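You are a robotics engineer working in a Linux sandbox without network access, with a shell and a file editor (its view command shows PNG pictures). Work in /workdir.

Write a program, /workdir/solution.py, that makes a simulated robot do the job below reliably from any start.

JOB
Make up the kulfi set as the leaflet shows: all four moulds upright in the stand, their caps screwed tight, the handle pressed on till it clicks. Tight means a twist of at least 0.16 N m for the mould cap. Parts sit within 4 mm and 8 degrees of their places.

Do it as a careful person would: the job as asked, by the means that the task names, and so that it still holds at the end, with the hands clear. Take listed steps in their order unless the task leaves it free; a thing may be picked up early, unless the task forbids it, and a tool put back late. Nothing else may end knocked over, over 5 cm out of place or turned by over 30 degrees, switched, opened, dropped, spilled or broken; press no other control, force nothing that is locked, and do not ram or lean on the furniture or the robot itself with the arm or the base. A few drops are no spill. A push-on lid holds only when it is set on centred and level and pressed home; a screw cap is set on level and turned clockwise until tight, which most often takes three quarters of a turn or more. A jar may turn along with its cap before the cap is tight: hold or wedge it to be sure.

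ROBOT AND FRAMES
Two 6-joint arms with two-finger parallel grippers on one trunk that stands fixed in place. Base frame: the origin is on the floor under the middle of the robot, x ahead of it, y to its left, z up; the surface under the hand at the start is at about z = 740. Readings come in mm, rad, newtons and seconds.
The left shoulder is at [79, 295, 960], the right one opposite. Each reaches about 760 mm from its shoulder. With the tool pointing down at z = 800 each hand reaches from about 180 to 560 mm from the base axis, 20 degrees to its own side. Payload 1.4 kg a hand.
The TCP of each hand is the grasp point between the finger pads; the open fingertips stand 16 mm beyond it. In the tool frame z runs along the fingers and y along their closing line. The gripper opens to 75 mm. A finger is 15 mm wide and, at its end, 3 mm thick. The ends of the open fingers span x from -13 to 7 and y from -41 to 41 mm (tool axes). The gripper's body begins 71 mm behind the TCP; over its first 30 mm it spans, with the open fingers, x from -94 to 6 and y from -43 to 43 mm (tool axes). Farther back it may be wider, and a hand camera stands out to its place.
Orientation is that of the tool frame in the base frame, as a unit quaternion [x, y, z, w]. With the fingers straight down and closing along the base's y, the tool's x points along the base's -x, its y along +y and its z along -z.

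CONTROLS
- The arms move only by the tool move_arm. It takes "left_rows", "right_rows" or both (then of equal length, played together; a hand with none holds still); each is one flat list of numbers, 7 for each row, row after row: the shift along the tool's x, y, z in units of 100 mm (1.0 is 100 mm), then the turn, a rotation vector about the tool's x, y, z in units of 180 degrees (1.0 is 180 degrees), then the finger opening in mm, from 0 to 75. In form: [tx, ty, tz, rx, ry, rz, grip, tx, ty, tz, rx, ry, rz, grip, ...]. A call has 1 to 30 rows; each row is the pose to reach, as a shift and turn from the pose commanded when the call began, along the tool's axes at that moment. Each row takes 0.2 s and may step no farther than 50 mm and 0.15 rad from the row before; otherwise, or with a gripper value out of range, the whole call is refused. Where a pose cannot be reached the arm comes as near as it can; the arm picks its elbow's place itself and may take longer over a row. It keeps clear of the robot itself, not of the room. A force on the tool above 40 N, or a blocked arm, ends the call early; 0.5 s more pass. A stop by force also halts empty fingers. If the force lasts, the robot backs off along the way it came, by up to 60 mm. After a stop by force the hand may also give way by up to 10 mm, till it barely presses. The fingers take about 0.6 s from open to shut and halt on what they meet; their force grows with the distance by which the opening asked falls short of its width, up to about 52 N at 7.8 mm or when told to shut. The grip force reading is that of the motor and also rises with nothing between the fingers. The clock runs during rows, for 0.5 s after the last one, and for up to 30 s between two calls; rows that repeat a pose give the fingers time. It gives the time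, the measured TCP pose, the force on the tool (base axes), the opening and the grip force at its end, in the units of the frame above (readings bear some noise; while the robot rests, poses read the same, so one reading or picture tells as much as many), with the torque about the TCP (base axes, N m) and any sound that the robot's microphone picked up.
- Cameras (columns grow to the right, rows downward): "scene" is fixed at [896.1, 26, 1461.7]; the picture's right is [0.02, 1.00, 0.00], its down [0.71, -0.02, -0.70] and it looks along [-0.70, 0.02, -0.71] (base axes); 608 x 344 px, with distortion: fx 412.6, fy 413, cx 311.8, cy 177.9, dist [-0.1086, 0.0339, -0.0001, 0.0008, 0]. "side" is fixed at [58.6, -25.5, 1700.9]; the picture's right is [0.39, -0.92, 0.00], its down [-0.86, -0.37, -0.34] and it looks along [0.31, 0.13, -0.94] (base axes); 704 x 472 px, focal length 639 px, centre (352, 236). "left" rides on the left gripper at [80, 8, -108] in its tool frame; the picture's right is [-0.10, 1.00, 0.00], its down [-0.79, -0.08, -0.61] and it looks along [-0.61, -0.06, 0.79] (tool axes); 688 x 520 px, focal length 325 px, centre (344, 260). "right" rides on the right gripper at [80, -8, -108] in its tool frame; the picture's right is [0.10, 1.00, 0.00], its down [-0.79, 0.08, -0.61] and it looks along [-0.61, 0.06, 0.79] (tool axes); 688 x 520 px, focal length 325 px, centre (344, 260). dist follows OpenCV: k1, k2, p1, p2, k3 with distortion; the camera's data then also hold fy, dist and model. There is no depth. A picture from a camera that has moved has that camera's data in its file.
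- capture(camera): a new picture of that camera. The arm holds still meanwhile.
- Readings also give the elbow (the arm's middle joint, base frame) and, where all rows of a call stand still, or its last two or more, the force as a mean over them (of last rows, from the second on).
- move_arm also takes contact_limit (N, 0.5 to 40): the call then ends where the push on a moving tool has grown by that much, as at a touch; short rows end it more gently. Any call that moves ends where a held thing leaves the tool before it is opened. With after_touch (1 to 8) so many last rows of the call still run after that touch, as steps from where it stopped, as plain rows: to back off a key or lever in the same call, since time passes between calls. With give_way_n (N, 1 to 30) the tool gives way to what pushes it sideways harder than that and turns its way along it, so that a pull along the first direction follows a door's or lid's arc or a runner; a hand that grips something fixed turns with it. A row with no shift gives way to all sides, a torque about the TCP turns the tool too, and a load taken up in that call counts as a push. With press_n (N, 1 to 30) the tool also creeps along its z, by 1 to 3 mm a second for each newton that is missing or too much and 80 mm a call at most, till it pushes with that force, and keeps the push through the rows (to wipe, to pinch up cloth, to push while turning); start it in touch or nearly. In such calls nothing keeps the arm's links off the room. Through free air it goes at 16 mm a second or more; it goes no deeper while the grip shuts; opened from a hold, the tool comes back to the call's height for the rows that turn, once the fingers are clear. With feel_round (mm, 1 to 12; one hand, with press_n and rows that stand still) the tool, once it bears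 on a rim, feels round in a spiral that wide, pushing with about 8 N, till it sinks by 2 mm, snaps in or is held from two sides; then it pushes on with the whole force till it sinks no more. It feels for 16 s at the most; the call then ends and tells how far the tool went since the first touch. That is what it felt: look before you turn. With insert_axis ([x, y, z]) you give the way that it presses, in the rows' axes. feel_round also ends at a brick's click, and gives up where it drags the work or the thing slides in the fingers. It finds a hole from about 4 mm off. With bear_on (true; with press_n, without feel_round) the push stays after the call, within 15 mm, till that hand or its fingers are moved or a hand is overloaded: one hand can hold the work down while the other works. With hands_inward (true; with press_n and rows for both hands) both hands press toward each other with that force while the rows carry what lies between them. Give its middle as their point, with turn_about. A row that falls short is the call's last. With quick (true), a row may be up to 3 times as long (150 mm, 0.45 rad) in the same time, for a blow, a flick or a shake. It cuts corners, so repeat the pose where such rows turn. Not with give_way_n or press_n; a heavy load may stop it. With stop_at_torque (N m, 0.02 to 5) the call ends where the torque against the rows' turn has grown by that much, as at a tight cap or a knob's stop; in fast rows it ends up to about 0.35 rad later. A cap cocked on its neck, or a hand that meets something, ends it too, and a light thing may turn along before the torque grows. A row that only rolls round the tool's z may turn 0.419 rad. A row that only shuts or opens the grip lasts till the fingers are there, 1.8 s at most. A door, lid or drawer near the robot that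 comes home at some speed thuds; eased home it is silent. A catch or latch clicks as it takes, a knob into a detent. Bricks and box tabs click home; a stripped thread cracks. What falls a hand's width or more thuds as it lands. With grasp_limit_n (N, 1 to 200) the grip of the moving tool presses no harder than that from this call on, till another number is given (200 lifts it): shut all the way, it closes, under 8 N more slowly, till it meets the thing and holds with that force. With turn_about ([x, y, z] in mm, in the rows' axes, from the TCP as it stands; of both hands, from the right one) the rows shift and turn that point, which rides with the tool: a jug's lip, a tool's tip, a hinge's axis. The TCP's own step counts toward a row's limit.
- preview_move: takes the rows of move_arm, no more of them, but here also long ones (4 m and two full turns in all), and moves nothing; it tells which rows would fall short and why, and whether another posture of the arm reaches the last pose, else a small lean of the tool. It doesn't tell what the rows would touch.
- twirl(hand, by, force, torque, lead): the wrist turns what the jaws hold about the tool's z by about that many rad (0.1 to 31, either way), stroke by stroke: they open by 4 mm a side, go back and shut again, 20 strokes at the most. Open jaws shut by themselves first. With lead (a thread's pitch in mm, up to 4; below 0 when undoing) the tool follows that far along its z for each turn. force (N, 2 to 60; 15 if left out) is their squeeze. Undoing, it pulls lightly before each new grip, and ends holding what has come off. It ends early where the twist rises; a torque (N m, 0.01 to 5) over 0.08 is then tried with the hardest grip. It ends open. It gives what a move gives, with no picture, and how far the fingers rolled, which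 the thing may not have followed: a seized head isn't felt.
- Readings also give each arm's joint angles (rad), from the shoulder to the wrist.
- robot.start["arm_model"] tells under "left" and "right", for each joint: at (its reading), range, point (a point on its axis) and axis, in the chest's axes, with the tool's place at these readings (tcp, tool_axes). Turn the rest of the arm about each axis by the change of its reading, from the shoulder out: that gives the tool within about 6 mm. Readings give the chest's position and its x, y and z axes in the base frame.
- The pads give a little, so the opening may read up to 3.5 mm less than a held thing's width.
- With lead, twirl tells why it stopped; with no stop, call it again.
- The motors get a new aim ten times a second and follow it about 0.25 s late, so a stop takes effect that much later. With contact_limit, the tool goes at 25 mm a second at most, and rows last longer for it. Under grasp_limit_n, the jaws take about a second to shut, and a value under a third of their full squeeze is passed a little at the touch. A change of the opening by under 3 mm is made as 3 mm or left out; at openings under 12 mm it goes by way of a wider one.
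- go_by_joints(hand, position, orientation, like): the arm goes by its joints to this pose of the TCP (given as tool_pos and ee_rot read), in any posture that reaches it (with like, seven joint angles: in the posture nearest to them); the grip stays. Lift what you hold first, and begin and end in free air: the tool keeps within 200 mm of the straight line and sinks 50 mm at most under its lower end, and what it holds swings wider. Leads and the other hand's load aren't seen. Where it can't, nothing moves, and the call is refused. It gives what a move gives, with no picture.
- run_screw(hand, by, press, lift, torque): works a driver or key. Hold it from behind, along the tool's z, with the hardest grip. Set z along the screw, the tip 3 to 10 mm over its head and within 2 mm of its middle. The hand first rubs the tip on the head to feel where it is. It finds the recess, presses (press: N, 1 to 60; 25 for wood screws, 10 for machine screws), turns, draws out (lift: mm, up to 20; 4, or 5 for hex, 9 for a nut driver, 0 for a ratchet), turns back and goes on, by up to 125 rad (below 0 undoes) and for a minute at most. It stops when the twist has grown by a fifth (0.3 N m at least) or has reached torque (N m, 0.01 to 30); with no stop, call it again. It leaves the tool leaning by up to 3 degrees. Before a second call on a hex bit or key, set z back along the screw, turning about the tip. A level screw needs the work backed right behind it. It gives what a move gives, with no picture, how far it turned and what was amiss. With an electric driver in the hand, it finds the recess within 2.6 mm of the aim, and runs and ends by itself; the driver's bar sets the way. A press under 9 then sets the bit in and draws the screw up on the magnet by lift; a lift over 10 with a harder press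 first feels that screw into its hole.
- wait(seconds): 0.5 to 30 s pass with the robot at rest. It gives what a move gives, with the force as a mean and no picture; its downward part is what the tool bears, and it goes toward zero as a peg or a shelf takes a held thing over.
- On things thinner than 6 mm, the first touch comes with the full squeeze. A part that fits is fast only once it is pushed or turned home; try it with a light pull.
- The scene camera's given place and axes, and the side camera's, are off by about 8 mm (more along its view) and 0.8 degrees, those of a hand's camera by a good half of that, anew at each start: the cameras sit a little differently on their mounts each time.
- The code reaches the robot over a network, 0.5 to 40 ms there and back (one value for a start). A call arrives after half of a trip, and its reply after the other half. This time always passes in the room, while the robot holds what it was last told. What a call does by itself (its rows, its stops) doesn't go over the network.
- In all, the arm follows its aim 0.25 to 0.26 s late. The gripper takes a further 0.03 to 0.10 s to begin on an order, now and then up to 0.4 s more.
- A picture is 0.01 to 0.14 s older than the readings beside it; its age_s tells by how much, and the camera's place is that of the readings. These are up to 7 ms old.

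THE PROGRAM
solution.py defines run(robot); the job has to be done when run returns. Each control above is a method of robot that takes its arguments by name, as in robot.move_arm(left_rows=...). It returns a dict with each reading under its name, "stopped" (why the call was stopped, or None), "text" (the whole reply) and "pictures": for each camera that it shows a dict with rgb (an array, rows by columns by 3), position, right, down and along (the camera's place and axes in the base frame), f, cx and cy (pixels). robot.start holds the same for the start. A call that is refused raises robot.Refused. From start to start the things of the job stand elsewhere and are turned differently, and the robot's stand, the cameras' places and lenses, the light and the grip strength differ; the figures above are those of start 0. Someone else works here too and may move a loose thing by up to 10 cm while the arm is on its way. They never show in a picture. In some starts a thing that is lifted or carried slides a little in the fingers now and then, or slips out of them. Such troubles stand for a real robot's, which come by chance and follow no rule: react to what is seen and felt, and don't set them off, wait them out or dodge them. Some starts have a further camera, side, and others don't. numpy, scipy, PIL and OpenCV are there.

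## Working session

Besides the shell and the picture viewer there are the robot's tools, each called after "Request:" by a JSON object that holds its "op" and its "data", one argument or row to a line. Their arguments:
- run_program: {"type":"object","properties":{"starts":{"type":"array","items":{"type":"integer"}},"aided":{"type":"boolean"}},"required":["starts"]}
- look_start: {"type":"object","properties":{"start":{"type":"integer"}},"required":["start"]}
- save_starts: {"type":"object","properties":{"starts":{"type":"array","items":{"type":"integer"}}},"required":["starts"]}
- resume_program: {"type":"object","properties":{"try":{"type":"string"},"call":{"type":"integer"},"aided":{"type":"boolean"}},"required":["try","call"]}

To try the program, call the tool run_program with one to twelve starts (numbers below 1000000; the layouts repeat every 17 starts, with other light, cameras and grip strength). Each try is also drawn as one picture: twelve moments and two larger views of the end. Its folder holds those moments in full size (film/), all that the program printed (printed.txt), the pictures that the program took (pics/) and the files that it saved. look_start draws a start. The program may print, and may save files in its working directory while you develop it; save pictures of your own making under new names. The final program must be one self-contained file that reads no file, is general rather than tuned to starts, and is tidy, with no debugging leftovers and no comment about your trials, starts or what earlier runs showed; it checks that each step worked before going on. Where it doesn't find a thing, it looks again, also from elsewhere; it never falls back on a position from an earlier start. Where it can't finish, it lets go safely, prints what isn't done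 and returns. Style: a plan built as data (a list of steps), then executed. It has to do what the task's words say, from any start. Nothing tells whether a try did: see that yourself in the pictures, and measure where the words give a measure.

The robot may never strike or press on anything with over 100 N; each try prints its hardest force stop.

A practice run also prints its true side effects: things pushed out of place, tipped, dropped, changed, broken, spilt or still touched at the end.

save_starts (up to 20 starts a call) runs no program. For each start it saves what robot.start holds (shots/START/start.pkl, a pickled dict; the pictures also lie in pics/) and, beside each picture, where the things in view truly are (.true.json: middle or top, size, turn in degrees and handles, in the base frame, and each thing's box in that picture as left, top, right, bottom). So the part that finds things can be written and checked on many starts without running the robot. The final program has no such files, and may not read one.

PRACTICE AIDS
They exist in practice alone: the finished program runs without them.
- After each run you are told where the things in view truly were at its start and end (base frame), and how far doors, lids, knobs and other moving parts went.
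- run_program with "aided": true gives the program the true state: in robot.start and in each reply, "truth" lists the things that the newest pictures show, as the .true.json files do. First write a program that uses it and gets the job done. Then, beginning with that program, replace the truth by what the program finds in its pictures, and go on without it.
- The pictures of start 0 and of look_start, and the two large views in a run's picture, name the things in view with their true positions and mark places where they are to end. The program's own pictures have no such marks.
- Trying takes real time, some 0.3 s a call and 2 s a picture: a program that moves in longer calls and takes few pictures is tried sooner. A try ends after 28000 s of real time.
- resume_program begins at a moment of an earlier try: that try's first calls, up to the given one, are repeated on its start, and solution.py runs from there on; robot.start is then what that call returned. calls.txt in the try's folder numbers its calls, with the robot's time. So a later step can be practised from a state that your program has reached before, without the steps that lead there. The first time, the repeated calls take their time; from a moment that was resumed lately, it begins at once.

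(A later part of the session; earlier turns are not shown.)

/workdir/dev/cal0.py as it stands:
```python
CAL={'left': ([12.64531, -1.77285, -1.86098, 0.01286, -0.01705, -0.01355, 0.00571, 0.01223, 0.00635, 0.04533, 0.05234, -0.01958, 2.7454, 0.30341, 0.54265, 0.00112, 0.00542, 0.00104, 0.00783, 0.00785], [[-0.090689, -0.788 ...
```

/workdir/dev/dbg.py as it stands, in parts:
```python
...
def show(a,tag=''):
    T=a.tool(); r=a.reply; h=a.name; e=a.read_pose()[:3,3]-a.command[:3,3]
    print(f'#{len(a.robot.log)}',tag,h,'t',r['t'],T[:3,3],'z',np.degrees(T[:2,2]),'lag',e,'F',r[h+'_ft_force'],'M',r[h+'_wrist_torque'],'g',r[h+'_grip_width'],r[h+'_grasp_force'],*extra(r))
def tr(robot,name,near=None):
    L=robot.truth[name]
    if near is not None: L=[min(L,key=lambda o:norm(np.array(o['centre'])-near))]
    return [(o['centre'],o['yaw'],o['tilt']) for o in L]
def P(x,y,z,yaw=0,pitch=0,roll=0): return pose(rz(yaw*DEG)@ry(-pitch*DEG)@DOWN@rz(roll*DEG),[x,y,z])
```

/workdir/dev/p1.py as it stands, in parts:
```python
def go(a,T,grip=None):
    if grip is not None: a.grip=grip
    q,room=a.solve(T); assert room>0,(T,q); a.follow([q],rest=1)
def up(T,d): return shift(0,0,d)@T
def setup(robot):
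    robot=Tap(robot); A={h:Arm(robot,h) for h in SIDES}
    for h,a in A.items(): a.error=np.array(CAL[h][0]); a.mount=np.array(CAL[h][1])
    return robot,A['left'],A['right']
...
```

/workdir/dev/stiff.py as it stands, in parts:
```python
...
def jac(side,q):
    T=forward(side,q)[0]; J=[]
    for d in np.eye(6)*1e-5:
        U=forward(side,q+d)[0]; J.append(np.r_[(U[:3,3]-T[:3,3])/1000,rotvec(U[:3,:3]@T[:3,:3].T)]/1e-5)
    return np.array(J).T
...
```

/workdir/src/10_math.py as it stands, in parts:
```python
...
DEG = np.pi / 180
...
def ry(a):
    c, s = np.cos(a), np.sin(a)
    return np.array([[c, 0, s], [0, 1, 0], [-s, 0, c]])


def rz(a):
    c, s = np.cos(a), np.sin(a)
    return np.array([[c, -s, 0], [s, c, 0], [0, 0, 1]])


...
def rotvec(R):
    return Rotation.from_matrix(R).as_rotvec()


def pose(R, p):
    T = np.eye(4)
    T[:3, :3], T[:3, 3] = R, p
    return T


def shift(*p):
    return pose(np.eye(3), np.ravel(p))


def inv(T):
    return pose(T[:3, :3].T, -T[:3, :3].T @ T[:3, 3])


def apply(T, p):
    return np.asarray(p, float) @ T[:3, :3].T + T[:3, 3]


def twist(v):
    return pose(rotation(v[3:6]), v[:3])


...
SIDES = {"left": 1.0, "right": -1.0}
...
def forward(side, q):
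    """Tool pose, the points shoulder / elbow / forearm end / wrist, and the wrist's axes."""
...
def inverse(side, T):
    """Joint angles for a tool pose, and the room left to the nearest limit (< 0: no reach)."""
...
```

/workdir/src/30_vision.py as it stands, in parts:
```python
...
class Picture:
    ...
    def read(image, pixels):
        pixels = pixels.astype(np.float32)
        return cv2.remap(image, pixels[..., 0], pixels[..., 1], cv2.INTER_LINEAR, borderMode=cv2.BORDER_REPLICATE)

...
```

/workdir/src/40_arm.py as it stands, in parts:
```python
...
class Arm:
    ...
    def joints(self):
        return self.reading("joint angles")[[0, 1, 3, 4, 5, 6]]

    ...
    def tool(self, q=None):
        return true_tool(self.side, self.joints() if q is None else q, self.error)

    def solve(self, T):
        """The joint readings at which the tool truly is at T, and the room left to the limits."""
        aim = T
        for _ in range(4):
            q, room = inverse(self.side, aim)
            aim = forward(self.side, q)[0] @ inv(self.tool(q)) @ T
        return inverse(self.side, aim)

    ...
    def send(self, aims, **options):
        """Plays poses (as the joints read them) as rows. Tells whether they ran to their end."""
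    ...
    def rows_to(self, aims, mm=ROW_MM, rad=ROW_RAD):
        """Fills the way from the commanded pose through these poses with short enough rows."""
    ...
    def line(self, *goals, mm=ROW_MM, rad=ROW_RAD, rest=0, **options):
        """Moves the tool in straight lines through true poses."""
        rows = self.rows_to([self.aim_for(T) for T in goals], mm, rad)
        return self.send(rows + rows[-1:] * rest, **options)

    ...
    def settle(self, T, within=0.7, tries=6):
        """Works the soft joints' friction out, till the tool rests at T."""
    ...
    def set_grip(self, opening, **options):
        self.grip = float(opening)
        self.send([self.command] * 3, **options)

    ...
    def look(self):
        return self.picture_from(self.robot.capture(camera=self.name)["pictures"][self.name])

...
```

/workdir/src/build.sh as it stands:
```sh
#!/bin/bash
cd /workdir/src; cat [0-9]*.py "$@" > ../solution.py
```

```bash
cd /workdir && cat > dev/chain.py <<'E'
# usage: chain.py START run:ncalls run:ncalls ... -> dev/cmd.py with commanded poses + grips
import pickle,sys
exec(open('/workdir/src/10_math.py').read())
st=pickle.load(open(f'/workdir/shots/{sys.argv[1]}/start.pkl','rb')); log=[]
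for a in sys.argv[2:]:
    r,n=a.split(':'); log+=pickle.load(open(f'/workdir/runs/{r}/log.pkl','rb'))[:int(n)]
out={}
for h,side in SIDES.items():
    cmd=forward(side,np.array(st[h+'_joint angles'])[[0,1,3,4,5,6]])[0]; g=75
    for n,k,r in log:
        if n=='move_arm' and h+'_rows' in k:
            row=np.array(k[h+'_rows'][-7:]); cmd=cmd@twist(np.r_[row[:3]*100,row[3:6]*np.pi]); g=row[6]
    out[h]=(cmd.tolist(),float(g))
open('/workdir/dev/cmd.py','w').write(f'CMD={out}\n'); print(len(log))
E
python3 dev/chain.py 0 007_start0:51
cat > dev/p2.py <<'E'
def run(robot):
    robot,L,R=setup(robot)
    for a in (L,R): a.command=np.array(CMD[a.name][0]); a.grip=CMD[a.name][1]
    def st(tag,look=True):
        show(R,tag); print('    dq',(R.joints()-inverse(R.side,R.command)[0])*1000)
        if look: R.look(); c=tr(robot,'mould cap',R.tool()[:3,3]); m=tr(robot,'kulfi mould',R.tool()[:3,3]); print('   cap',c,'mould',m,'rel',(c[0][1]-m[0][1])%360,'stand',tr(robot,'kulfi stand'))
    off=np.array([3.3,-1.9,0])
    def at(yaw,z): return P(377,17,z,yaw=yaw)@shift(-off)
    R.set_grip(0,grasp_limit_n=200)
    T=at(100,876); R.line(T,rest=1); R.settle(T,tries=3); st('aligned')
    for z in (866,860,850,840,830,820,830,850,860):
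        R.line(at(100,z),mm=5,rest=5); st(f'down {z}')
    pickle.dump(robot.log,open('log.pkl','wb'))
E
src/build.sh ../dev/dbg.py ../dev/cal0.py ../dev/cmd.py ../dev/p1.py ../dev/p2.py
```

```text
51
```

Request:
{"op": "resume_program", "data": {
  "try": "007_start0",
  "call": 51,
  "aided": true
}}

```text
start 0: the program ran to its end; ended at 78 s after 24 calls; force stops 0; side effects: kulfi cap3 is still touched; picture: runs/011_start0/film.png
truly, at the start (base frame, mm): kulfi mould middle [298.0, 245.0, 768.0], turned -90.0 degrees; kulfi mould middle [298.0, 320.0, 768.0], turned -90.0 degrees; kulfi mould middle [433.0, 245.0, 768.0], turned -90.0 degrees; kulfi mould middle [433.0, 320.0, 768.0], turned -90.0 degrees; mould cap middle [282.0, 121.0, 760.0], turned 65.0 degrees; mould cap middle [363.0, -234.0, 760.0], turned -110.0 degrees; mould cap middle [456.0, -157.0, 760.0], turned 74.0 degrees; mould cap middle [289.0, -102.0, 760.0], turned 138.0 degrees; stand handle middle [266.0, -197.0, 763.0], turned -87.0 degrees; green kit board middle [365.0, 55.0, 750.0], turned -90.0 degrees; kulfi stand middle [415.0, 55.0, 779.0], turned -90.0 degrees; kulfi set leaflet middle [640.0, 60.0, 873.0], turned -94.0 degrees
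truly, at the end (base frame, mm): kulfi mould middle [377.0, 20.0, 811.0], turned -128.0 degrees; kulfi mould middle [298.0, 320.0, 768.0], turned -90.0 degrees; kulfi mould middle [433.0, 245.0, 768.0], turned -90.0 degrees; kulfi mould middle [433.0, 320.0, 768.0], turned -90.0 degrees; mould cap middle [282.0, 121.0, 760.0], turned 65.0 degrees; mould cap middle [363.0, -234.0, 760.0], turned -110.0 degrees; mould cap middle [456.0, -157.0, 760.0], turned 74.0 degrees; mould cap middle [376.0, 18.0, 860.0], turned -152.0 degrees; stand handle middle [267.0, -197.0, 764.0], turned -19.0 degrees; kulfi stand middle [416.0, 56.0, 779.0], turned -90.0 degrees; green kit board middle [365.0, 55.0, 750.0], turned -90.0 degrees; kulfi set leaflet middle [640.0, 60.0, 873.0], turned -94.0 degrees
wn 860 right t 63.7 [374.9  21.5 869.5] z [0.1 0.3] lag [0.3 1.5 9.6] F [3.5, 4.6, 5.6] M [-0.02, 0.07, 0.03] g 46.3 50.5
    dq [  0.8  -4.1 -31.3  30.3  -1.9   0.9]
   cap [([377.0, 17.0, 861.0], -152.0, 0)] mould [([378.0, 18.0, 804.0], -123.0, 1)] rel 331.0 stand [([415.0, 55.0, 779.0], -90.0, 0)]
#11 down 850 right t 65.7 [374.9  22.7 867.5] z [0.6 0.9] lag [ 0.2  2.6 17.9] F [0.3, 1.9, 6.3] M [-0.04, 0.16, 0.0] g 46.4 51.0
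    dq [  2.7 -23.1 -30.7  34.6  -0.9   2.8]
   cap [([377.0, 19.0, 860.0], -152.0, 3)] mould [([377.0, 18.0, 805.0], -124.0, 2)] rel 332.0 stand [([415.0, 55.0, 779.0], -90.0, 0)]
#13 down 840 right t 67.7 [374.2  21.  860.1] z [0.8 0.3] lag [-0.6  0.8 20.3] F [-1.0, 0.6, 6.7] M [-0.12, 0.18, 0.01] g 46.4 51.1
    dq [  4.7 -28.5 -29.5  44.9   8.1   5.7]
   cap [([376.0, 17.0, 853.0], -152.0, 2)] mould [([377.0, 18.0, 805.0], -128.0, 2)] rel 336.0 stand [([416.0, 56.0, 779.0], -90.0, 0)]
#15 down 830 right t 69.7 [374.7  20.3 859.8] z [1.2 0.3] lag [-0.1 -0.  30.1] F [1.1, 1.6, 10.6] M [-0.25, 0.31, -0.03] g 46.3 49.9
    dq [  4.6 -45.4 -37.8  65.1  13.1   5.7]
   cap [([376.0, 17.0, 853.0], -152.0, 2)] mould [([377.0, 18.0, 804.0], -128.0, 2)] rel 336.0 stand [([416.0, 56.0, 779.0], -90.0, 0)]
#17 down 820 right t 71.7 [374.5  20.3 858.6] z [1.4 0.2] lag [-0.4 -0.  38.9] F [2.8, 2.0, 13.6] M [-0.26, 0.38, -0.03] g 46.3 50.1
    dq [  6.5 -57.6 -50.8  89.4  17.1   5.6]
   cap [([376.0, 17.0, 853.0], -152.0, 2)] mould [([377.0, 18.0, 804.0], -128.0, 2)] rel 336.0 stand [([416.0, 56.0, 779.0], -90.0, 0)]
#19 down 830 right t 73.7 [374.   19.7 859.1] z [1.4 0.2] lag [-0.9 -0.6 29.3] F [-2.5, -2.2, 8.5] M [-0.21, 0.22, -0.04] g 46.3 50.0
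    dq [  6.6 -48.4 -28.8  60.1  17.1   5.7]
   cap [([376.0, 16.0, 853.0], -152.0, 2)] mould [([377.0, 18.0, 804.0], -128.0, 2)] rel 336.0 stand [([416.0, 56.0, 779.0], -90.0, 0)]
#21 down 850 right t 76.0 [374.4  19.9 860.8] z [1.1 0.2] lag [-0.3 -0.1 11. ] F [-6.4, -6.5, 0.8] M [-0.11, -0.06, -0.05] g 46.3 50.1
    dq [  4.7 -25.1   2.3   8.6  13.1   5.8]
   cap [([376.0, 17.0, 853.0], -152.0, 2)] mould [([377.0, 18.0, 805.0], -128.0, 2)] rel 336.0 stand [([416.0, 56.0, 779.0], -90.0, 0)]
#23 down 860 right t 78.0 [373.9  21.6 868. ] z [1.  0.4] lag [-0.8  1.6  8.3] F [-4.3, -3.8, 0.8] M [0.0, -0.06, -0.01] g 46.3 49.9
    dq [  6.8 -20.1   3.7   0.3  10.1   5.9]
   cap [([376.0, 18.0, 860.0], -152.0, 2)] mould [([377.0, 20.0, 811.0], -128.0, 2)] rel 336.0 stand [([416.0, 56.0, 779.0], -90.0, 0)]
```

```bash
cd /workdir && cat > dev/stiff2.py <<'E'
exec(open('/workdir/dev/stiff.py').read().split("st=pickle")[0]); exec(open('/workdir/dev/cmd.py').read())
log=pickle.load(open(f'/workdir/runs/{sys.argv[1]}/log.pkl','rb'))
J6=[0,1,3,4,5,6]; h='right'; side=-1; cmd=np.array(CMD[h][0]); D=[];Tq=[]
for n,k,r in log:
    if n!='move_arm' or h+'_rows' not in k: continue
    row=np.array(k[h+'_rows'][-7:]); cmd=cmd@twist(np.r_[row[:3]*100,row[3:6]*np.pi])
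    q=np.array(r[h+'_joint angles'])[J6]
    dq=q-inverse(side,cmd)[0]
    F=r.get(h+'_mean force',r[h+'_ft_force'])
    tau=jac(side,q).T@np.r_[F,r[h+'_wrist_torque']]
    D.append(dq);Tq.append(tau); print((dq*1000).round(),tau.round(2),np.array(F),r[h+'_ft_force'],r[h+'_wrist_torque'])
D=np.array(D);Tq=np.array(Tq)
for j in range(6):
    A=np.c_[D[:,j],np.ones(len(D))]; s=np.linalg.lstsq(A,Tq[:,j],rcond=None)[0]; print(j,s,(A@s-Tq[:,j]).std(),Tq[:,j].std())
E
python3 dev/stiff2.py 011_start0
```

```text
[ 2.  5.  3. -0.  1.  6.] [-0.13  0.73  1.06  0.72 -0.    0.16] [-2.04 -2.45 -1.19] [-1.7, -2.1, -1.3] [0.01, -0.05, -0.05]
[-4. -5.  4. -1. -4. -4.] [-0.26  0.21  0.54  0.49  0.13  0.05] [-0.9 -1.8 -0.1] [-0.9, -1.8, -0.1] [-0.05, -0.04, 0.0]
[-2. -5. -0.  3. -5. -4.] [-0.36  0.78  1.27  0.95  0.04  0.11] [-2.1 -3.5 -1.1] [-2.1, -3.5, -1.1] [0.03, 0.0, 0.02]
[-2. -6. -2.  5. -7. -5.] [-0.16  0.48  0.59  0.37  0.01  0.01] [-0.7 -1.4 -0.8] [-0.7, -1.4, -0.8] [0.01, 0.02, 0.04]
[-1. -4. -3.  6. -8. -6.] [-0.24 -0.09 -0.09 -0.04  0.09 -0.05] [ 0.6 -0.2  0.2] [0.6, -0.2, 0.2] [0.0, 0.02, 0.03]
[  1.  -1. -13.  14.  -2.  -1.] [ 0.1  -0.86 -0.83 -0.39 -0.   -0.07] [0.97 1.36 1.62] [0.6, 0.6, 1.7] [0.02, 0.03, 0.01]
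[  1.  -4. -31.  30.  -2.   1.] [ 0.3  -2.91 -2.84 -1.34  0.1  -0.24] [3.55 4.75 5.56] [3.5, 4.6, 5.6] [-0.02, 0.07, 0.03]
[  3. -23. -31.  35.  -1.   3.] [ 0.48 -3.73 -3.18 -1.14  0.03 -0.18] [2.8  4.62 7.63] [0.3, 1.9, 6.3] [-0.04, 0.16, 0.0]
[  5. -29. -29.  45.   8.   6.] [ 0.46 -4.12 -2.76 -0.37  0.12 -0.1 ] [1.   2.52 9.22] [-1.0, 0.6, 6.7] [-0.12, 0.18, 0.01]
[  5. -45. -38.  65.  13.   6.] [ 0.37 -4.98 -3.3  -0.34  0.2  -0.1 ] [ 1.48  2.9  11.45] [1.1, 1.6, 10.6] [-0.25, 0.31, -0.03]
[  7. -58. -51.  89.  17.   6.] [ 0.57 -6.27 -3.87 -0.13  0.2  -0.07] [ 0.73  2.71 14.62] [2.8, 2.0, 13.6] [-0.26, 0.38, -0.03]
[  7. -48. -29.  60.  17.   6.] [ 0.2  -3.38 -0.99  1.17  0.17  0.14] [-2.75 -2.22  9.1 ] [-2.5, -2.2, 8.5] [-0.21, 0.22, -0.04]
[  5. -25.   2.   9.  13.   6.] [-0.2   0.57  2.17  2.07  0.12  0.33] [-5.41 -6.39  0.62] [-6.4, -6.5, 0.8] [-0.11, -0.06, -0.05]
[  7. -20.   4.   0.  10.   6.] [0.02 0.24 0.98 0.93 0.   0.15] [-2.77 -2.93  0.17] [-4.3, -3.8, 0.8] [0.0, -0.06, -0.01]
0 [56.138 -0.04 ] 0.2328101850315969 0.3026574465362868
1 [97.481  0.205] 1.4652743369524897 2.36760602960373
2 [102.972   0.783] 0.6096555914199759 1.952565043235338
3 [-10.852   0.491] 0.8419979758356753 0.8954962635830466
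4 [5.092 0.067] 0.05643318106602994 0.07200729211860438
5 [ 6.029 -0.   ] 0.1462839439540625 0.14889059313714018
```

```bash
cd /workdir && cat > dev/p2.py <<'E'
KP=np.array([80,80,80,10,10,10.])
def jac(side,q):
    T=forward(side,q)[0]; J=[]
    for d in np.eye(6)*1e-5:
        U=forward(side,q+d)[0]; J.append(np.r_[(U[:3,3]-T[:3,3])/1000,rotvec(U[:3,:3]@T[:3,:3].T)]/1e-5)
    return np.array(J).T
def loaded(a,T,W):
    q=a.solve(T)[0]; return forward(a.side,q+jac(a.side,q).T@np.array(W,float)/KP)[0]
def wrench(a):
    q=a.joints(); return np.linalg.solve(jac(a.side,q).T,KP*(inverse(a.side,a.command)[0]-q))
def run(robot):
    robot,L,R=setup(robot)
    for a in (L,R): a.command=np.array(CMD[a.name][0]); a.grip=CMD[a.name][1]
    def st(tag,look=True):
        r=R.reply; w=wrench(R); T=R.tool()
        s=f"#{len(robot.log)} {tag} {T[:3,3]} z{np.degrees(T[:2,2])} F{r.get('right_mean force')} Mz {r['right_wrist_torque'][2]} W{w[:3]} {np.round(w[3:]*100)} {r['stopped'] or ''} {r.get('sound','')}"
        if look: R.look(); c=tr(robot,'mould cap',R.tool()[:3,3])[0]; m=tr(robot,'kulfi mould',R.tool()[:3,3])[0]; s+=f' cap {c[0]} t{c[2]} mould {m[1]} t{m[2]} rel {(c[1]-m[1])%360}'
        print(s)
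    off=np.array([3.3,-1.9,0])
    def at(yaw,z): return P(377,17,z,yaw=yaw)@shift(-off)
    def push(ys,z,F,rest=2,**k): return R.send(R.rows_to([loaded(R,at(y,z),(0,0,-F,0,0,0)) for y in ys],15,.14)+[loaded(R,at(ys[-1],z),(0,0,-F,0,0,0))]*rest,**k)
    R.set_grip(0,grasp_limit_n=200)
    T=at(100,876); R.line(T,rest=1); R.settle(T,tries=3)
    R.line(at(100,862),mm=5,rest=2); st('down')
    push([100],862,5); st('5'); push([100],862,10); st('10')
    z=R.tool()[2,3]; F=20
    for s in range(3):
        push([100],z,F); st('press')
        for y in (100,60,20,-20):
            push(np.linspace(y,y-40,8)[1:],z,F); st('turn')
        push([-60],z,0); st('relax'); R.set_grip(58); R.line(*[at(y,z+2) for y in np.linspace(-60,100,22)],rest=1); R.settle(at(100,z),1.5,2); R.set_grip(0); st('regrip')
    pickle.dump(robot.log,open('log.pkl','wb'))
E
src/build.sh ../dev/dbg.py ../dev/cal0.py ../dev/cmd.py ../dev/p1.py ../dev/p2.py
```

```text
(no output)
```

Request:
{"op": "resume_program", "data": {
  "try": "007_start0",
  "call": 51,
  "aided": true
}}

```text
start 0: the program ran to its end; ended at 144 s after 63 calls; force stops 0; side effects: kulfi cap3 is still touched; picture: runs/012_start0/film.png
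truly, at the start (base frame, mm): kulfi mould middle [298.0, 245.0, 768.0], turned -90.0 degrees; kulfi mould middle [298.0, 320.0, 768.0], turned -90.0 degrees; kulfi mould middle [433.0, 245.0, 768.0], turned -90.0 degrees; kulfi mould middle [433.0, 320.0, 768.0], turned -90.0 degrees; mould cap middle [282.0, 121.0, 760.0], turned 65.0 degrees; mould cap middle [363.0, -234.0, 760.0], turned -110.0 degrees; mould cap middle [456.0, -157.0, 760.0], turned 74.0 degrees; mould cap middle [289.0, -102.0, 760.0], turned 138.0 degrees; stand handle middle [266.0, -197.0, 763.0], turned -87.0 degrees; green kit board middle [365.0, 55.0, 750.0], turned -90.0 degrees; kulfi stand middle [415.0, 55.0, 779.0], turned -90.0 degrees; kulfi set leaflet middle [640.0, 60.0, 873.0], turned -94.0 degrees
truly, at the end (base frame, mm): kulfi mould middle [376.0, 16.0, 805.0], turned -160.0 degrees; kulfi mould middle [298.0, 320.0, 768.0], turned -90.0 degrees; kulfi mould middle [433.0, 245.0, 768.0], turned -90.0 degrees; kulfi mould middle [433.0, 320.0, 768.0], turned -90.0 degrees; mould cap middle [282.0, 121.0, 760.0], turned 65.0 degrees; mould cap middle [363.0, -234.0, 760.0], turned -110.0 degrees; mould cap middle [456.0, -157.0, 760.0], turned 74.0 degrees; mould cap middle [377.0, 16.0, 850.0], turned 90.0 degrees; stand handle middle [267.0, -197.0, 764.0], turned -19.0 degrees; kulfi stand middle [414.0, 54.0, 779.0], turned -91.0 degrees; green kit board middle [365.0, 55.0, 750.0], turned -90.0 degrees; kulfi set leaflet middle [640.0, 60.0, 873.0], turned -94.0 degrees
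] t3 mould -142.0 t3 rel 189.0
#27 regrip [373.9  19.7 867.3] z[-0.1 -0.2] F[-0.31, -0.71, -0.51] Mz -0.04 W[-2.7 -3.8 -1.2] [ 93. -72.  21.]   cap [376.0, 17.0, 854.0] t0 mould -142.0 t0 rel 189.0
#29 press [372.2  20.1 860.4] z[-0.7 -0.1] F[1.73, 1.86, 18.97] Mz -0.03 W[  0.7   0.6 -18.1] [-21.  21.  -1.]   cap [375.0, 17.0, 852.0] t0 mould -142.0 t0 rel 190.0
#31 turn [374.   19.2 859.2] z[-0.6 -0.9] F[-0.35, 0.26, 17.75] Mz 0.12 W[  1.    0.2 -17.8] [ -7.  25. -11.]   cap [375.0, 17.0, 851.0] t1 mould -144.0 t1 rel 153.0
#33 turn [375.7  18.4 859.3] z[-0.6 -1.1] F[-0.17, -0.04, 17.38] Mz 0.09 W[ -2.9  -4.1 -19.3] [ 95. -70. -18.]   cap [375.0, 18.0, 851.0] t1 mould -145.0 t1 rel 114.0
#35 turn [376.6  16.6 859.2] z[-1.2 -0.7] F[2.1, 2.57, 18.41] Mz 0.09 W[ -6.6  -6.3 -20. ] [ 147. -161.  -44.]   cap [375.0, 18.0, 851.0] t1 mould -148.0 t1 rel 77.0
#37 turn [374.4  13.8 859.6] z[-1.4 -0.5] F[2.1, 1.86, 18.06] Mz 0.12 W[ -0.4  -0.7 -18.2] [ -1. -12. -11.]   cap [376.0, 17.0, 850.0] t1 mould -150.0 t1 rel 39.0
#39 relax [377.6  15.9 864.7] z[-0.7  0.2] F[-3.17, -2.25, -1.74] Mz 0.08 W[-1.1 -1.2 -0.1] [ 25. -38. -10.]   cap [377.0, 17.0, 852.0] t1 mould -150.0 t1 rel 38.0
#44 regrip [373.1  19.4 865. ] z[-0.4 -0.4] F[2.66, 3.4, 0.36] Mz -0.04 W[-2.7 -4.  -0.5] [ 96. -73.  23.]   cap [375.0, 16.0, 851.0] t0 mould -150.0 t0 rel 38.0
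#46 press [371.3  19.8 859.9] z[-1.  -0.2] F[2.16, 2.54, 19.08] Mz -0.01 W[ -1.6  -2.4 -18.9] [ 50. -39.  14.]   cap [375.0, 16.0, 850.0] t0 mould -150.0 t0 rel 38.0
#48 turn [373.7  19.5 859.7] z[-0.7 -0.9] F[-1.58, -1.57, 17.1] Mz 0.03 W[ -0.4  -1.3 -18.5] [28. -9. -7.]   cap [374.0, 17.0, 850.0] t1 mould -152.0 t1 rel 2.0
#50 turn [375.9  18.  860. ] z[-0.9 -1.1] F[-0.6, 0.02, 17.55] Mz 0.09 W[-12.6 -13.2 -22.8] [ 318. -302.  -38.]   cap [374.0, 17.0, 850.0] t1 mould -154.0 t1 rel 324.0
#52 turn [375.6  16.5 859.1] z[-1.2 -0.9] F[1.69, 1.79, 18.13] Mz 0.08 W[ -3.6  -4.3 -19.2] [ 93. -92. -28.]   cap [374.0, 18.0, 849.0] t2 mould -156.0 t1 rel 286.0
#54 turn [374.   14.2 859.5] z[-1.3 -0.5] F[2.25, 2.48, 18.56] Mz 0.1 W[  1.   -0.  -17.9] [-21.  20.  -4.]   cap [375.0, 17.0, 849.0] t1 mould -160.0 t1 rel 250.0
#56 relax [376.8  15.3 864. ] z[-0.7  0. ] F[-1.04, -0.22, 0.09] Mz 0.05 W[2.  1.3 1. ] [-41.  39.   5.]   cap [376.0, 17.0, 850.0] t1 mould -160.0 t1 rel 249.0
#62 regrip [374.3  20.4 865.1] z[0.1 0.2] F[-0.04, -0.23, 0.36] Mz 0.0 W[-1.  -1.6  0.5] [ 39. -23.  10.]   cap [377.0, 16.0, 850.0] t1 mould -160.0 t1 rel 250.0
```

```bash
cd /workdir && head -12 runs/012_start0/printed.txt; python3 dev/chain.py 0 007_start0:51 012_start0:62; python3 - <<'E'
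s=open('/workdir/dev/p2.py').read()
a=s.index("    R.set_grip(0,grasp_limit_n=200)"); b=s.index("    for s in range(3)")
s=s[:a]+"    z=864; F=20\n"+s[b:]
s=s.replace("for y in (100,60,20,-20):","for y in range(100,-60,-20):").replace("np.linspace(y,y-40,8)","np.linspace(y,y-20,5)").replace("range(3)","range(2)")
s=s.replace("s=f\"#{len(robot.log)} {tag} {T[:3,3]} z{np.degrees(T[:2,2])} F{r.get('right_mean force')} Mz {r['right_wrist_torque'][2]} W{w[:3]} {np.round(w[3:]*100)}","s=f\"#{len(robot.log)} {tag} {T[2,3]:.0f} F{r.get('right_mean force')[2]} Mz {r['right_wrist_torque'][2]} dq6 {1000*(R.joints()-inverse(R.side,R.command)[0])[5]:.0f}")
open('/workdir/dev/p2.py','w').write(s)
E
src/build.sh ../dev/dbg.py ../dev/cal0.py ../dev/cmd.py ../dev/p1.py ../dev/p2.py
```

```text
#6 down [374.8  21.3 869.5] z[0.1 0.2] F[2.32, 2.9, 3.39] Mz 0.03 W[-11.8 -15.   -7.7] [ 361. -318.   61.]   cap [377.0, 17.0, 861.0] t0 mould -123.0 t0 rel 331.0
#8 5 [373.5  22.9 867.7] z[0.1 0.8] F[-1.26, -1.55, 6.55] Mz 0.03 W[-0.6 -1.5 -7.4] [ 30. -32.   7.]   cap [376.0, 18.0, 861.0] t1 mould -123.0 t2 rel 331.0
#10 10 [372.6  23.8 865.4] z[-0.2  1.1] F[-2.06, -2.05, 10.31] Mz -0.01 W[  1.4   0.9 -10.8] [-34.  19.  -3.]   cap [376.0, 20.0, 860.0] t3 mould -124.0 t3 rel 332.0
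#12 press [371.1  23.7 861.5] z[-0.8  1. ] F[-0.51, -0.35, 18.04] Mz -0.03 W[  5.4   6.  -16.8] [-160.  131.  -22.]   cap [375.0, 19.0, 857.0] t9 mould -125.0 t4 rel 332.0
#14 turn [373.   17.6 857.2] z[-0.6 -1.5] F[-3.46, -3.11, 15.51] Mz 0.02 W[  5.9   5.3 -15.5] [-125.  146.  -21.]   cap [373.0, 14.0, 853.0] t4 mould -132.0 t3 rel 300.0
#16 turn [374.1  17.4 856.3] z[-1.5 -1.2] F[1.93, 2.33, 17.35] Mz 0.05 W[ -4.6  -5.1 -18.6] [ 114. -114.  -22.]   cap [372.0, 16.0, 853.0] t4 mould -135.0 t3 rel 263.0
#18 turn [375.3  17.4 857. ] z[-1.7 -0.5] F[1.92, 1.81, 16.91] Mz 0.07 W[ -7.1  -6.6 -19.1] [ 144. -174.  -50.]   cap [373.0, 19.0, 852.0] t3 mould -138.0 t3 rel 226.0
#20 turn [373.9  15.6 856.2] z[-1.7 -0. ] F[2.05, 1.97, 16.39] Mz 0.08 W[ -0.4  -0.5 -16.5] [-25.  -9. -16.]   cap [375.0, 20.0, 852.0] t3 mould -141.0 t3 rel 189.0
#22 relax [377.4  17.4 860.9] z[-0.9  0.6] F[-0.12, 0.46, -1.92] Mz 0.01 W[1.7 1.1 2.6] [-61.  34.  10.]   cap [375.0, 20.0, 852.0] t3 mould -142.0 t3 rel 189.0
#27 regrip [373.9  19.7 867.3] z[-0.1 -0.2] F[-0.31, -0.71, -0.51] Mz -0.04 W[-2.7 -3.8 -1.2] [ 93. -72.  21.]   cap [376.0, 17.0, 854.0] t0 mould -142.0 t0 rel 189.0
#29 press [372.2  20.1 860.4] z[-0.7 -0.1] F[1.73, 1.86, 18.97] Mz -0.03 W[  0.7   0.6 -18.1] [-21.  21.  -1.]   cap [375.0, 17.0, 852.0] t0 mould -142.0 t0 rel 190.0
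#31 turn [374.   19.2 859.2] z[-0.6 -0.9] F[-0.35, 0.26, 17.75] Mz 0.12 W[  1.    0.2 -17.8] [ -7.  25. -11.]   cap [375.0, 17.0, 851.0] t1 mould -144.0 t1 rel 153.0
113
```

Request:
{"op": "resume_program", "data": {
  "try": "012_start0",
  "call": 113,
  "aided": true
}}

```text
start 0: the program ran to its end; ended at 206 s after 50 calls; force stops 0; side effects: kulfi cap3 is still touched; picture: runs/013_start0/film.png
truly, at the start (base frame, mm): kulfi mould middle [298.0, 245.0, 768.0], turned -90.0 degrees; kulfi mould middle [298.0, 320.0, 768.0], turned -90.0 degrees; kulfi mould middle [433.0, 245.0, 768.0], turned -90.0 degrees; kulfi mould middle [433.0, 320.0, 768.0], turned -90.0 degrees; mould cap middle [282.0, 121.0, 760.0], turned 65.0 degrees; mould cap middle [363.0, -234.0, 760.0], turned -110.0 degrees; mould cap middle [456.0, -157.0, 760.0], turned 74.0 degrees; mould cap middle [289.0, -102.0, 760.0], turned 138.0 degrees; stand handle middle [266.0, -197.0, 763.0], turned -87.0 degrees; green kit board middle [365.0, 55.0, 750.0], turned -90.0 degrees; kulfi stand middle [415.0, 55.0, 779.0], turned -90.0 degrees; kulfi set leaflet middle [640.0, 60.0, 873.0], turned -94.0 degrees
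truly, at the end (base frame, mm): kulfi mould middle [374.0, 17.0, 805.0], turned -40.0 degrees; kulfi mould middle [298.0, 320.0, 768.0], turned -90.0 degrees; kulfi mould middle [433.0, 245.0, 768.0], turned -90.0 degrees; kulfi mould middle [433.0, 320.0, 768.0], turned -90.0 degrees; mould cap middle [282.0, 121.0, 760.0], turned 65.0 degrees; mould cap middle [363.0, -234.0, 760.0], turned -110.0 degrees; mould cap middle [456.0, -157.0, 760.0], turned 74.0 degrees; mould cap middle [376.0, 17.0, 849.0], turned 131.0 degrees; stand handle middle [267.0, -197.0, 764.0], turned -19.0 degrees; kulfi stand middle [413.0, 53.0, 779.0], turned -91.0 degrees; green kit board middle [365.0, 55.0, 750.0], turned -90.0 degrees; kulfi set leaflet middle [640.0, 60.0, 873.0], turned -94.0 degrees
#1 press 860 F17.29 Mz 0.01 dq6 -6   cap [377.0, 16.0, 849.0] t1 mould -160.0 t1 rel 249.0
#3 turn 860 F16.43 Mz 0.04 dq6 -14   cap [376.0, 16.0, 849.0] t1 mould -161.0 t1 rel 231.0
#5 turn 859 F17.01 Mz 0.06 dq6 -6   cap [375.0, 16.0, 849.0] t0 mould -163.0 t0 rel 213.0
#7 turn 859 F17.34 Mz 0.04 dq6 -10   cap [375.0, 15.0, 849.0] t0 mould -164.0 t0 rel 194.0
#9 turn 859 F18.53 Mz 0.03 dq6 -7   cap [374.0, 15.0, 848.0] t0 mould -165.0 t0 rel 175.0
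#11 turn 860 F19.42 Mz 0.1 dq6 -12   cap [374.0, 15.0, 848.0] t1 mould 179.0 t1 rel 171.0
#13 turn 859 F19.03 Mz 0.09 dq6 -8   cap [374.0, 16.0, 848.0] t1 mould 160.0 t1 rel 171.0
#15 turn 859 F19.32 Mz 0.12 dq6 -6   cap [374.0, 16.0, 848.0] t1 mould 140.0 t1 rel 170.0
#17 turn 860 F18.95 Mz 0.08 dq6 -10   cap [374.0, 15.0, 848.0] t1 mould 120.0 t0 rel 170.0
#19 relax 865 F0.51 Mz 0.06 dq6 -3   cap [375.0, 15.0, 849.0] t0 mould 119.0 t0 rel 170.0
#24 regrip 864 F0.25 Mz 0.01 dq6 6   cap [376.0, 16.0, 850.0] t0 mould 119.0 t0 rel 171.0
#26 press 858 F17.87 Mz -0.02 dq6 -1   cap [375.0, 16.0, 848.0] t0 mould 119.0 t0 rel 171.0
#28 turn 858 F17.04 Mz 0.06 dq6 -14   cap [374.0, 16.0, 848.0] t0 mould 101.0 t0 rel 170.0
#30 turn 858 F18.11 Mz 0.07 dq6 -18   cap [374.0, 16.0, 848.0] t1 mould 81.0 t1 rel 171.0
#32 turn 858 F18.08 Mz 0.1 dq6 -15   cap [373.0, 16.0, 848.0] t1 mould 61.0 t1 rel 170.0
#34 turn 858 F17.55 Mz 0.12 dq6 -17   cap [373.0, 16.0, 848.0] t1 mould 41.0 t1 rel 171.0
#36 turn 858 F18.96 Mz 0.06 dq6 -12   cap [373.0, 16.0, 848.0] t1 mould 21.0 t1 rel 170.0
#38 turn 859 F18.37 Mz 0.11 dq6 -10   cap [373.0, 17.0, 848.0] t1 mould 1.0 t1 rel 170.0
#40 turn 859 F18.5 Mz 0.12 dq6 -5   cap [373.0, 17.0, 848.0] t1 mould -19.0 t1 rel 170.0
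#42 turn 859 F18.61 Mz 0.07 dq6 -12   cap [374.0, 16.0, 848.0] t1 mould -39.0 t1 rel 170.0
#44 relax 864 F0.32 Mz 0.05 dq6 -5   cap [374.0, 16.0, 849.0] t1 mould -40.0 t1 rel 170.0
#49 regrip 864 F-0.04 Mz 0.01 dq6 4   cap [376.0, 17.0, 849.0] t2 mould -40.0 t2 rel 171.0
```

```bash
cd /workdir
python3 dev/chain.py 0 007_start0:51 012_start0:62 013_start0:49; python3 - <<'E'
s=open('/workdir/dev/p2.py').read()
a=s.index("    def push(")
s=s[:a]+'''    def push(ys,z,F,S=0,rest=2,**k):
        W=(S*.707,S*.707,-F,0,0,0); rows=[loaded(R,at(y,z),W) for y in ys]
        return R.send(R.rows_to(rows,15,.14)+rows[-1:]*rest,**k)
    z=864
    for F,SS in ((20,(4,4,7,7,10,10,13,13)),(30,(0,0,5,5,10,10,14,14))):
        push([100],z,F); st('press')
        for y,S in zip(range(100,-60,-20),SS):
            push([y],z,F,S); push(np.linspace(y,y-20,5)[1:],z,F,S); st(f'{F} {S}'); print('      ',R.reply['right_mean force'],R.tool()[:2,3],tr(robot,'kulfi stand'))
        push([-60],z,0); st('relax'); R.set_grip(58); R.line(*[at(y,z+2) for y in np.linspace(-60,100,22)],rest=1); R.settle(at(100,z),1.5,2); R.set_grip(0); st('regrip')
    pickle.dump(robot.log,open('log.pkl','wb'))
'''
open('/workdir/dev/p2.py','w').write(s)
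E
src/build.sh ../dev/dbg.py ../dev/cal0.py ../dev/cmd.py ../dev/p1.py ../dev/p2.py
```

```text
162
```

Request:
{"op": "resume_program", "data": {
  "try": "013_start0",
  "call": 162,
  "aided": true
}}

```text
start 0: the program ran to its end; ended at 290 s after 68 calls; force stops 0; side effects: kulfi cap3 is still touched; picture: runs/014_start0/film.png
truly, at the start (base frame, mm): kulfi mould middle [298.0, 245.0, 768.0], turned -90.0 degrees; kulfi mould middle [298.0, 320.0, 768.0], turned -90.0 degrees; kulfi mould middle [433.0, 245.0, 768.0], turned -90.0 degrees; kulfi mould middle [433.0, 320.0, 768.0], turned -90.0 degrees; mould cap middle [282.0, 121.0, 760.0], turned 65.0 degrees; mould cap middle [363.0, -234.0, 760.0], turned -110.0 degrees; mould cap middle [456.0, -157.0, 760.0], turned 74.0 degrees; mould cap middle [289.0, -102.0, 760.0], turned 138.0 degrees; stand handle middle [266.0, -197.0, 763.0], turned -87.0 degrees; green kit board middle [365.0, 55.0, 750.0], turned -90.0 degrees; kulfi stand middle [415.0, 55.0, 779.0], turned -90.0 degrees; kulfi set leaflet middle [640.0, 60.0, 873.0], turned -94.0 degrees
truly, at the end (base frame, mm): kulfi mould middle [378.0, 22.0, 805.0], turned 13.0 degrees; kulfi mould middle [298.0, 320.0, 768.0], turned -90.0 degrees; kulfi mould middle [433.0, 245.0, 768.0], turned -90.0 degrees; kulfi mould middle [433.0, 320.0, 768.0], turned -90.0 degrees; mould cap middle [282.0, 121.0, 760.0], turned 65.0 degrees; mould cap middle [363.0, -234.0, 760.0], turned -110.0 degrees; mould cap middle [456.0, -157.0, 760.0], turned 74.0 degrees; mould cap middle [376.0, 22.0, 850.0], turned 172.0 degrees; stand handle middle [268.0, -196.0, 764.0], turned -19.0 degrees; kulfi stand middle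 [418.0, 58.0, 779.0], turned -92.0 degrees; green kit board middle [365.0, 55.0, 750.0], turned -90.0 degrees; kulfi set leaflet middle [640.0, 60.0, 873.0], turned -94.0 degrees
4.0, 779.0], -91.0, 0)]
#16 20 10 858 F19.22 Mz 0.17 dq6 -40   cap [378.0, 18.0, 849.0] t3 mould -133.0 t3 rel 166.0
       [-3.88, -3.5, 19.22] [382.5  17.6] [([414.0, 54.0, 779.0], -91.0, 0)]
#19 20 10 859 F20.18 Mz 0.2 dq6 -44   cap [378.0, 17.0, 849.0] t2 mould -153.0 t2 rel 165.0
       [-1.2, -1.7, 20.18] [382.   16.8] [([415.0, 55.0, 779.0], -92.0, 0)]
#22 20 13 859 F19.5 Mz 0.18 dq6 -57   cap [378.0, 18.0, 849.0] t2 mould -173.0 t2 rel 165.0
       [-2.79, -2.65, 19.5] [382.5  16.1] [([415.0, 55.0, 779.0], -92.0, 0)]
#25 20 13 859 F18.71 Mz 0.2 dq6 -53   cap [378.0, 20.0, 848.0] t0 mould 167.0 t0 rel 165.0
       [-3.46, -4.04, 18.71] [381.7  17. ] [([416.0, 56.0, 779.0], -92.0, 0)]
#27 relax 863 F-0.09 Mz 0.03 dq6 1   cap [377.0, 19.0, 849.0] t1 mould 166.0 t1 rel 166.0
#33 regrip 866 F-0.35 Mz 0.02 dq6 4   cap [376.0, 19.0, 851.0] t0 mould 166.0 t0 rel 166.0
#35 press 856 F25.55 Mz 0.01 dq6 -9   cap [376.0, 19.0, 848.0] t0 mould 166.0 t0 rel 166.0
#38 30 0 855 F25.66 Mz 0.08 dq6 -25   cap [375.0, 19.0, 848.0] t1 mould 148.0 t1 rel 165.0
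       [-1.49, -1.7, 25.66] [371.9  18.5] [([416.0, 56.0, 779.0], -92.0, 0)]
#41 30 0 855 F25.42 Mz 0.11 dq6 -17   cap [375.0, 19.0, 848.0] t1 mould 128.0 t1 rel 165.0
       [-2.15, -2.07, 25.42] [371.7  19.8] [([416.0, 56.0, 779.0], -92.0, 0)]
#44 30 5 856 F26.47 Mz 0.09 dq6 -16   cap [377.0, 21.0, 848.0] t2 mould 107.0 t2 rel 166.0
       [-3.86, -3.88, 26.47] [377.8  22.6] [([416.0, 56.0, 779.0], -92.0, 0)]
#47 30 5 856 F26.85 Mz 0.14 dq6 -17   cap [378.0, 21.0, 848.0] t2 mould 87.0 t2 rel 166.0
       [-2.7, -3.37, 26.85] [378.9  20.9] [([416.0, 56.0, 779.0], -92.0, 0)]
#50 30 10 856 F28.31 Mz 0.18 dq6 -44   cap [380.0, 21.0, 848.0] t3 mould 74.0 t3 rel 159.0
       [-2.37, -2.87, 28.31] [383.1  20.5] [([416.0, 56.0, 779.0], -92.0, 0)]
#53 30 10 856 F27.92 Mz 0.23 dq6 -48   cap [381.0, 20.0, 848.0] t3 mould 54.0 t3 rel 159.0
       [-3.52, -3.4, 27.92] [383.2  19.4] [([417.0, 57.0, 779.0], -92.0, 0)]
#56 30 14 856 F27.52 Mz 0.2 dq6 -60   cap [381.0, 20.0, 848.0] t3 mould 33.0 t3 rel 159.0
       [-3.99, -3.72, 27.52] [384.1  19.1] [([418.0, 57.0, 779.0], -92.0, 0)]
#59 30 14 856 F26.44 Mz 0.24 dq6 -62   cap [381.0, 22.0, 848.0] t2 mould 13.0 t2 rel 159.0
       [-4.77, -4.79, 26.44] [383.1  20.2] [([418.0, 58.0, 779.0], -92.0, 0)]
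#61 relax 862 F-0.88 Mz -0.01 dq6 -1   cap [381.0, 20.0, 849.0] t2 mould 12.0 t2 rel 159.0
#67 regrip 865 F0.18 Mz -0.05 dq6 2   cap [376.0, 22.0, 850.0] t2 mould 13.0 t2 rel 159.0
```

```bash
cd /workdir && cat $(ls -d runs/0* | tail -1)/printed.txt
```

```text
#1 press 859 F17.61 Mz -0.02 dq6 1   cap [375.0, 16.0, 849.0] t2 mould -40.0 t2 rel 171.0
#4 20 4 859 F16.81 Mz 0.05 dq6 -12   cap [375.0, 17.0, 849.0] t1 mould -58.0 t1 rel 171.0
       [-5.65, -6.24, 16.81] [374.7  20.4] [([413.0, 53.0, 779.0], -91.0, 0)]
#7 20 4 859 F18.18 Mz 0.07 dq6 -8   cap [375.0, 17.0, 848.0] t1 mould -78.0 t1 rel 170.0
       [-2.67, -1.99, 18.18] [375.5  20. ] [([413.0, 53.0, 779.0], -91.0, 0)]
#10 20 7 859 F17.72 Mz 0.07 dq6 -16   cap [376.0, 18.0, 849.0] t2 mould -96.0 t2 rel 169.0
       [-5.57, -5.63, 17.72] [378.4  20. ] [([413.0, 53.0, 779.0], -91.0, 0)]
#13 20 7 859 F19.57 Mz 0.16 dq6 -22   cap [376.0, 17.0, 849.0] t2 mould -116.0 t2 rel 168.0
       [0.88, 0.67, 19.57] [379.8  18.5] [([414.0, 54.0, 779.0], -91.0, 0)]
#16 20 10 858 F19.22 Mz 0.17 dq6 -40   cap [378.0, 18.0, 849.0] t3 mould -133.0 t3 rel 166.0
       [-3.88, -3.5, 19.22] [382.5  17.6] [([414.0, 54.0, 779.0], -91.0, 0)]
#19 20 10 859 F20.18 Mz 0.2 dq6 -44   cap [378.0, 17.0, 849.0] t2 mould -153.0 t2 rel 165.0
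       [-1.2, -1.7, 20.18] [382.   16.8] [([415.0, 55.0, 779.0], -92.0, 0)]
#22 20 13 859 F19.5 Mz 0.18 dq6 -57   cap [378.0, 18.0, 849.0] t2 mould -173.0 t2 rel 165.0
       [-2.79, -2.65, 19.5] [382.5  16.1] [([415.0, 55.0, 779.0], -92.0, 0)]
#25 20 13 859 F18.71 Mz 0.2 dq6 -53   cap [378.0, 20.0, 848.0] t0 mould 167.0 t0 rel 165.0
       [-3.46, -4.04, 18.71] [381.7  17. ] [([416.0, 56.0, 779.0], -92.0, 0)]
#27 relax 863 F-0.09 Mz 0.03 dq6 1   cap [377.0, 19.0, 849.0] t1 mould 166.0 t1 rel 166.0
#33 regrip 866 F-0.35 Mz 0.02 dq6 4   cap [376.0, 19.0, 851.0] t0 mould 166.0 t0 rel 166.0
#35 press 856 F25.55 Mz 0.01 dq6 -9   cap [376.0, 19.0, 848.0] t0 mould 166.0 t0 rel 166.0
#38 30 0 855 F25.66 Mz 0.08 dq6 -25   cap [375.0, 19.0, 848.0] t1 mould 148.0 t1 rel 165.0
       [-1.49, -1.7, 25.66] [371.9  18.5] [([416.0, 56.0, 779.0], -92.0, 0)]
#41 30 0 855 F25.42 Mz 0.11 dq6 -17   cap [375.0, 19.0, 848.0] t1 mould 128.0 t1 rel 165.0
       [-2.15, -2.07, 25.42] [371.7  19.8] [([416.0, 56.0, 779.0], -92.0, 0)]
#44 30 5 856 F26.47 Mz 0.09 dq6 -16   cap [377.0, 21.0, 848.0] t2 mould 107.0 t2 rel 166.0
       [-3.86, -3.88, 26.47] [377.8  22.6] [([416.0, 56.0, 779.0], -92.0, 0)]
#47 30 5 856 F26.85 Mz 0.14 dq6 -17   cap [378.0, 21.0, 848.0] t2 mould 87.0 t2 rel 166.0
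       [-2.7, -3.37, 26.85] [378.9  20.9] [([416.0, 56.0, 779.0], -92.0, 0)]
#50 30 10 856 F28.31 Mz 0.18 dq6 -44   cap [380.0, 21.0, 848.0] t3 mould 74.0 t3 rel 159.0
       [-2.37, -2.87, 28.31] [383.1  20.5] [([416.0, 56.0, 779.0], -92.0, 0)]
#53 30 10 856 F27.92 Mz 0.23 dq6 -48   cap [381.0, 20.0, 848.0] t3 mould 54.0 t3 rel 159.0
       [-3.52, -3.4, 27.92] [383.2  19.4] [([417.0, 57.0, 779.0], -92.0, 0)]
#56 30 14 856 F27.52 Mz 0.2 dq6 -60   cap [381.0, 20.0, 848.0] t3 mould 33.0 t3 rel 159.0
       [-3.99, -3.72, 27.52] [384.1  19.1] [([418.0, 57.0, 779.0], -92.0, 0)]
#59 30 14 856 F26.44 Mz 0.24 dq6 -62   cap [381.0, 22.0, 848.0] t2 mould 13.0 t2 rel 159.0
       [-4.77, -4.79, 26.44] [383.1  20.2] [([418.0, 58.0, 779.0], -92.0, 0)]
#61 relax 862 F-0.88 Mz -0.01 dq6 -1   cap [381.0, 20.0, 849.0] t2 mould 12.0 t2 rel 159.0
#67 regrip 865 F0.18 Mz -0.05 dq6 2   cap [376.0, 22.0, 850.0] t2 mould 13.0 t2 rel 159.0
```

```bash
cd /workdir
python3 - <<'E'
s=open('/workdir/dev/p2.py').read()
s=s[:s.index("def run(")]+'''def run(robot):
    robot,L,R=setup(robot)
    def st(a,tag,what):
        show(a,tag); a.look(); print('    ',[tr(robot,w) for w in what],a.reply.get(a.name+'_mean force'))
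    S=['kulfi stand']; H=['stand handle','kulfi stand']
    go(R,P(264,-250,973))
    G=P(415,55,806+6,yaw=0,pitch=15); go(L,up(G,100),30); L.line(up(G,25)); L.settle(up(G,25)); L.line(G,mm=8); L.settle(G); L.send([L.command]*5); st(L,'at peg',S)
    L.set_grip(0,grasp_limit_n=200); st(L,'shut',S)
    L.line(up(G,45),mm=8,rest=5); st(L,'lifted',S)
    T=shift(-55,-45,0)@G; L.line(up(T,45),mm=15,rest=1); L.line(up(T,0),mm=5,rest=2); st(L,'set',S); L.set_grip(30); L.line(up(T,100)); st(L,'off',S)
    go(L,P(300,330,960),75)
    c=np.array(tr(robot,'kulfi stand')[0][0])
    Hd=pose(rz(90*DEG)@ry(87.3*DEG),(266.5,-197,763.5))@shift(0,0,-48.7)
    G=P(*apply(Hd,(0,0,85)),yaw=90,pitch=-25)@shift(0,0,-4); rel=inv(G)@Hd
    go(R,up(G,120),50); R.line(G@shift(0,0,-30)); R.settle(G@shift(0,0,-30),1.5); st(R,'before',H); R.line(G,mm=10); R.settle(G); R.set_grip(0,grasp_limit_n=200); st(R,'shut',H)
    R.line(up(G,150)); st(R,'up',H)
    T=pose(rz(45*DEG),(c[0],c[1],806))@inv(rel)
    go(R,up(T,80)); R.line(up(T,8)); R.settle(up(T,8)); st(R,'over',H); print(apply(R.tool()@rel,[(0,0,0),(0,0,48.7)]))
    robot.capture(camera='scene')
    pickle.dump(robot.log,open('log.pkl','wb'))
'''
open('/workdir/dev/p2.py','w').write(s)
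E
src/build.sh ../dev/dbg.py ../dev/cal0.py ../dev/cmd.py ../dev/p1.py ../dev/p2.py
```

```text
(no output)
```

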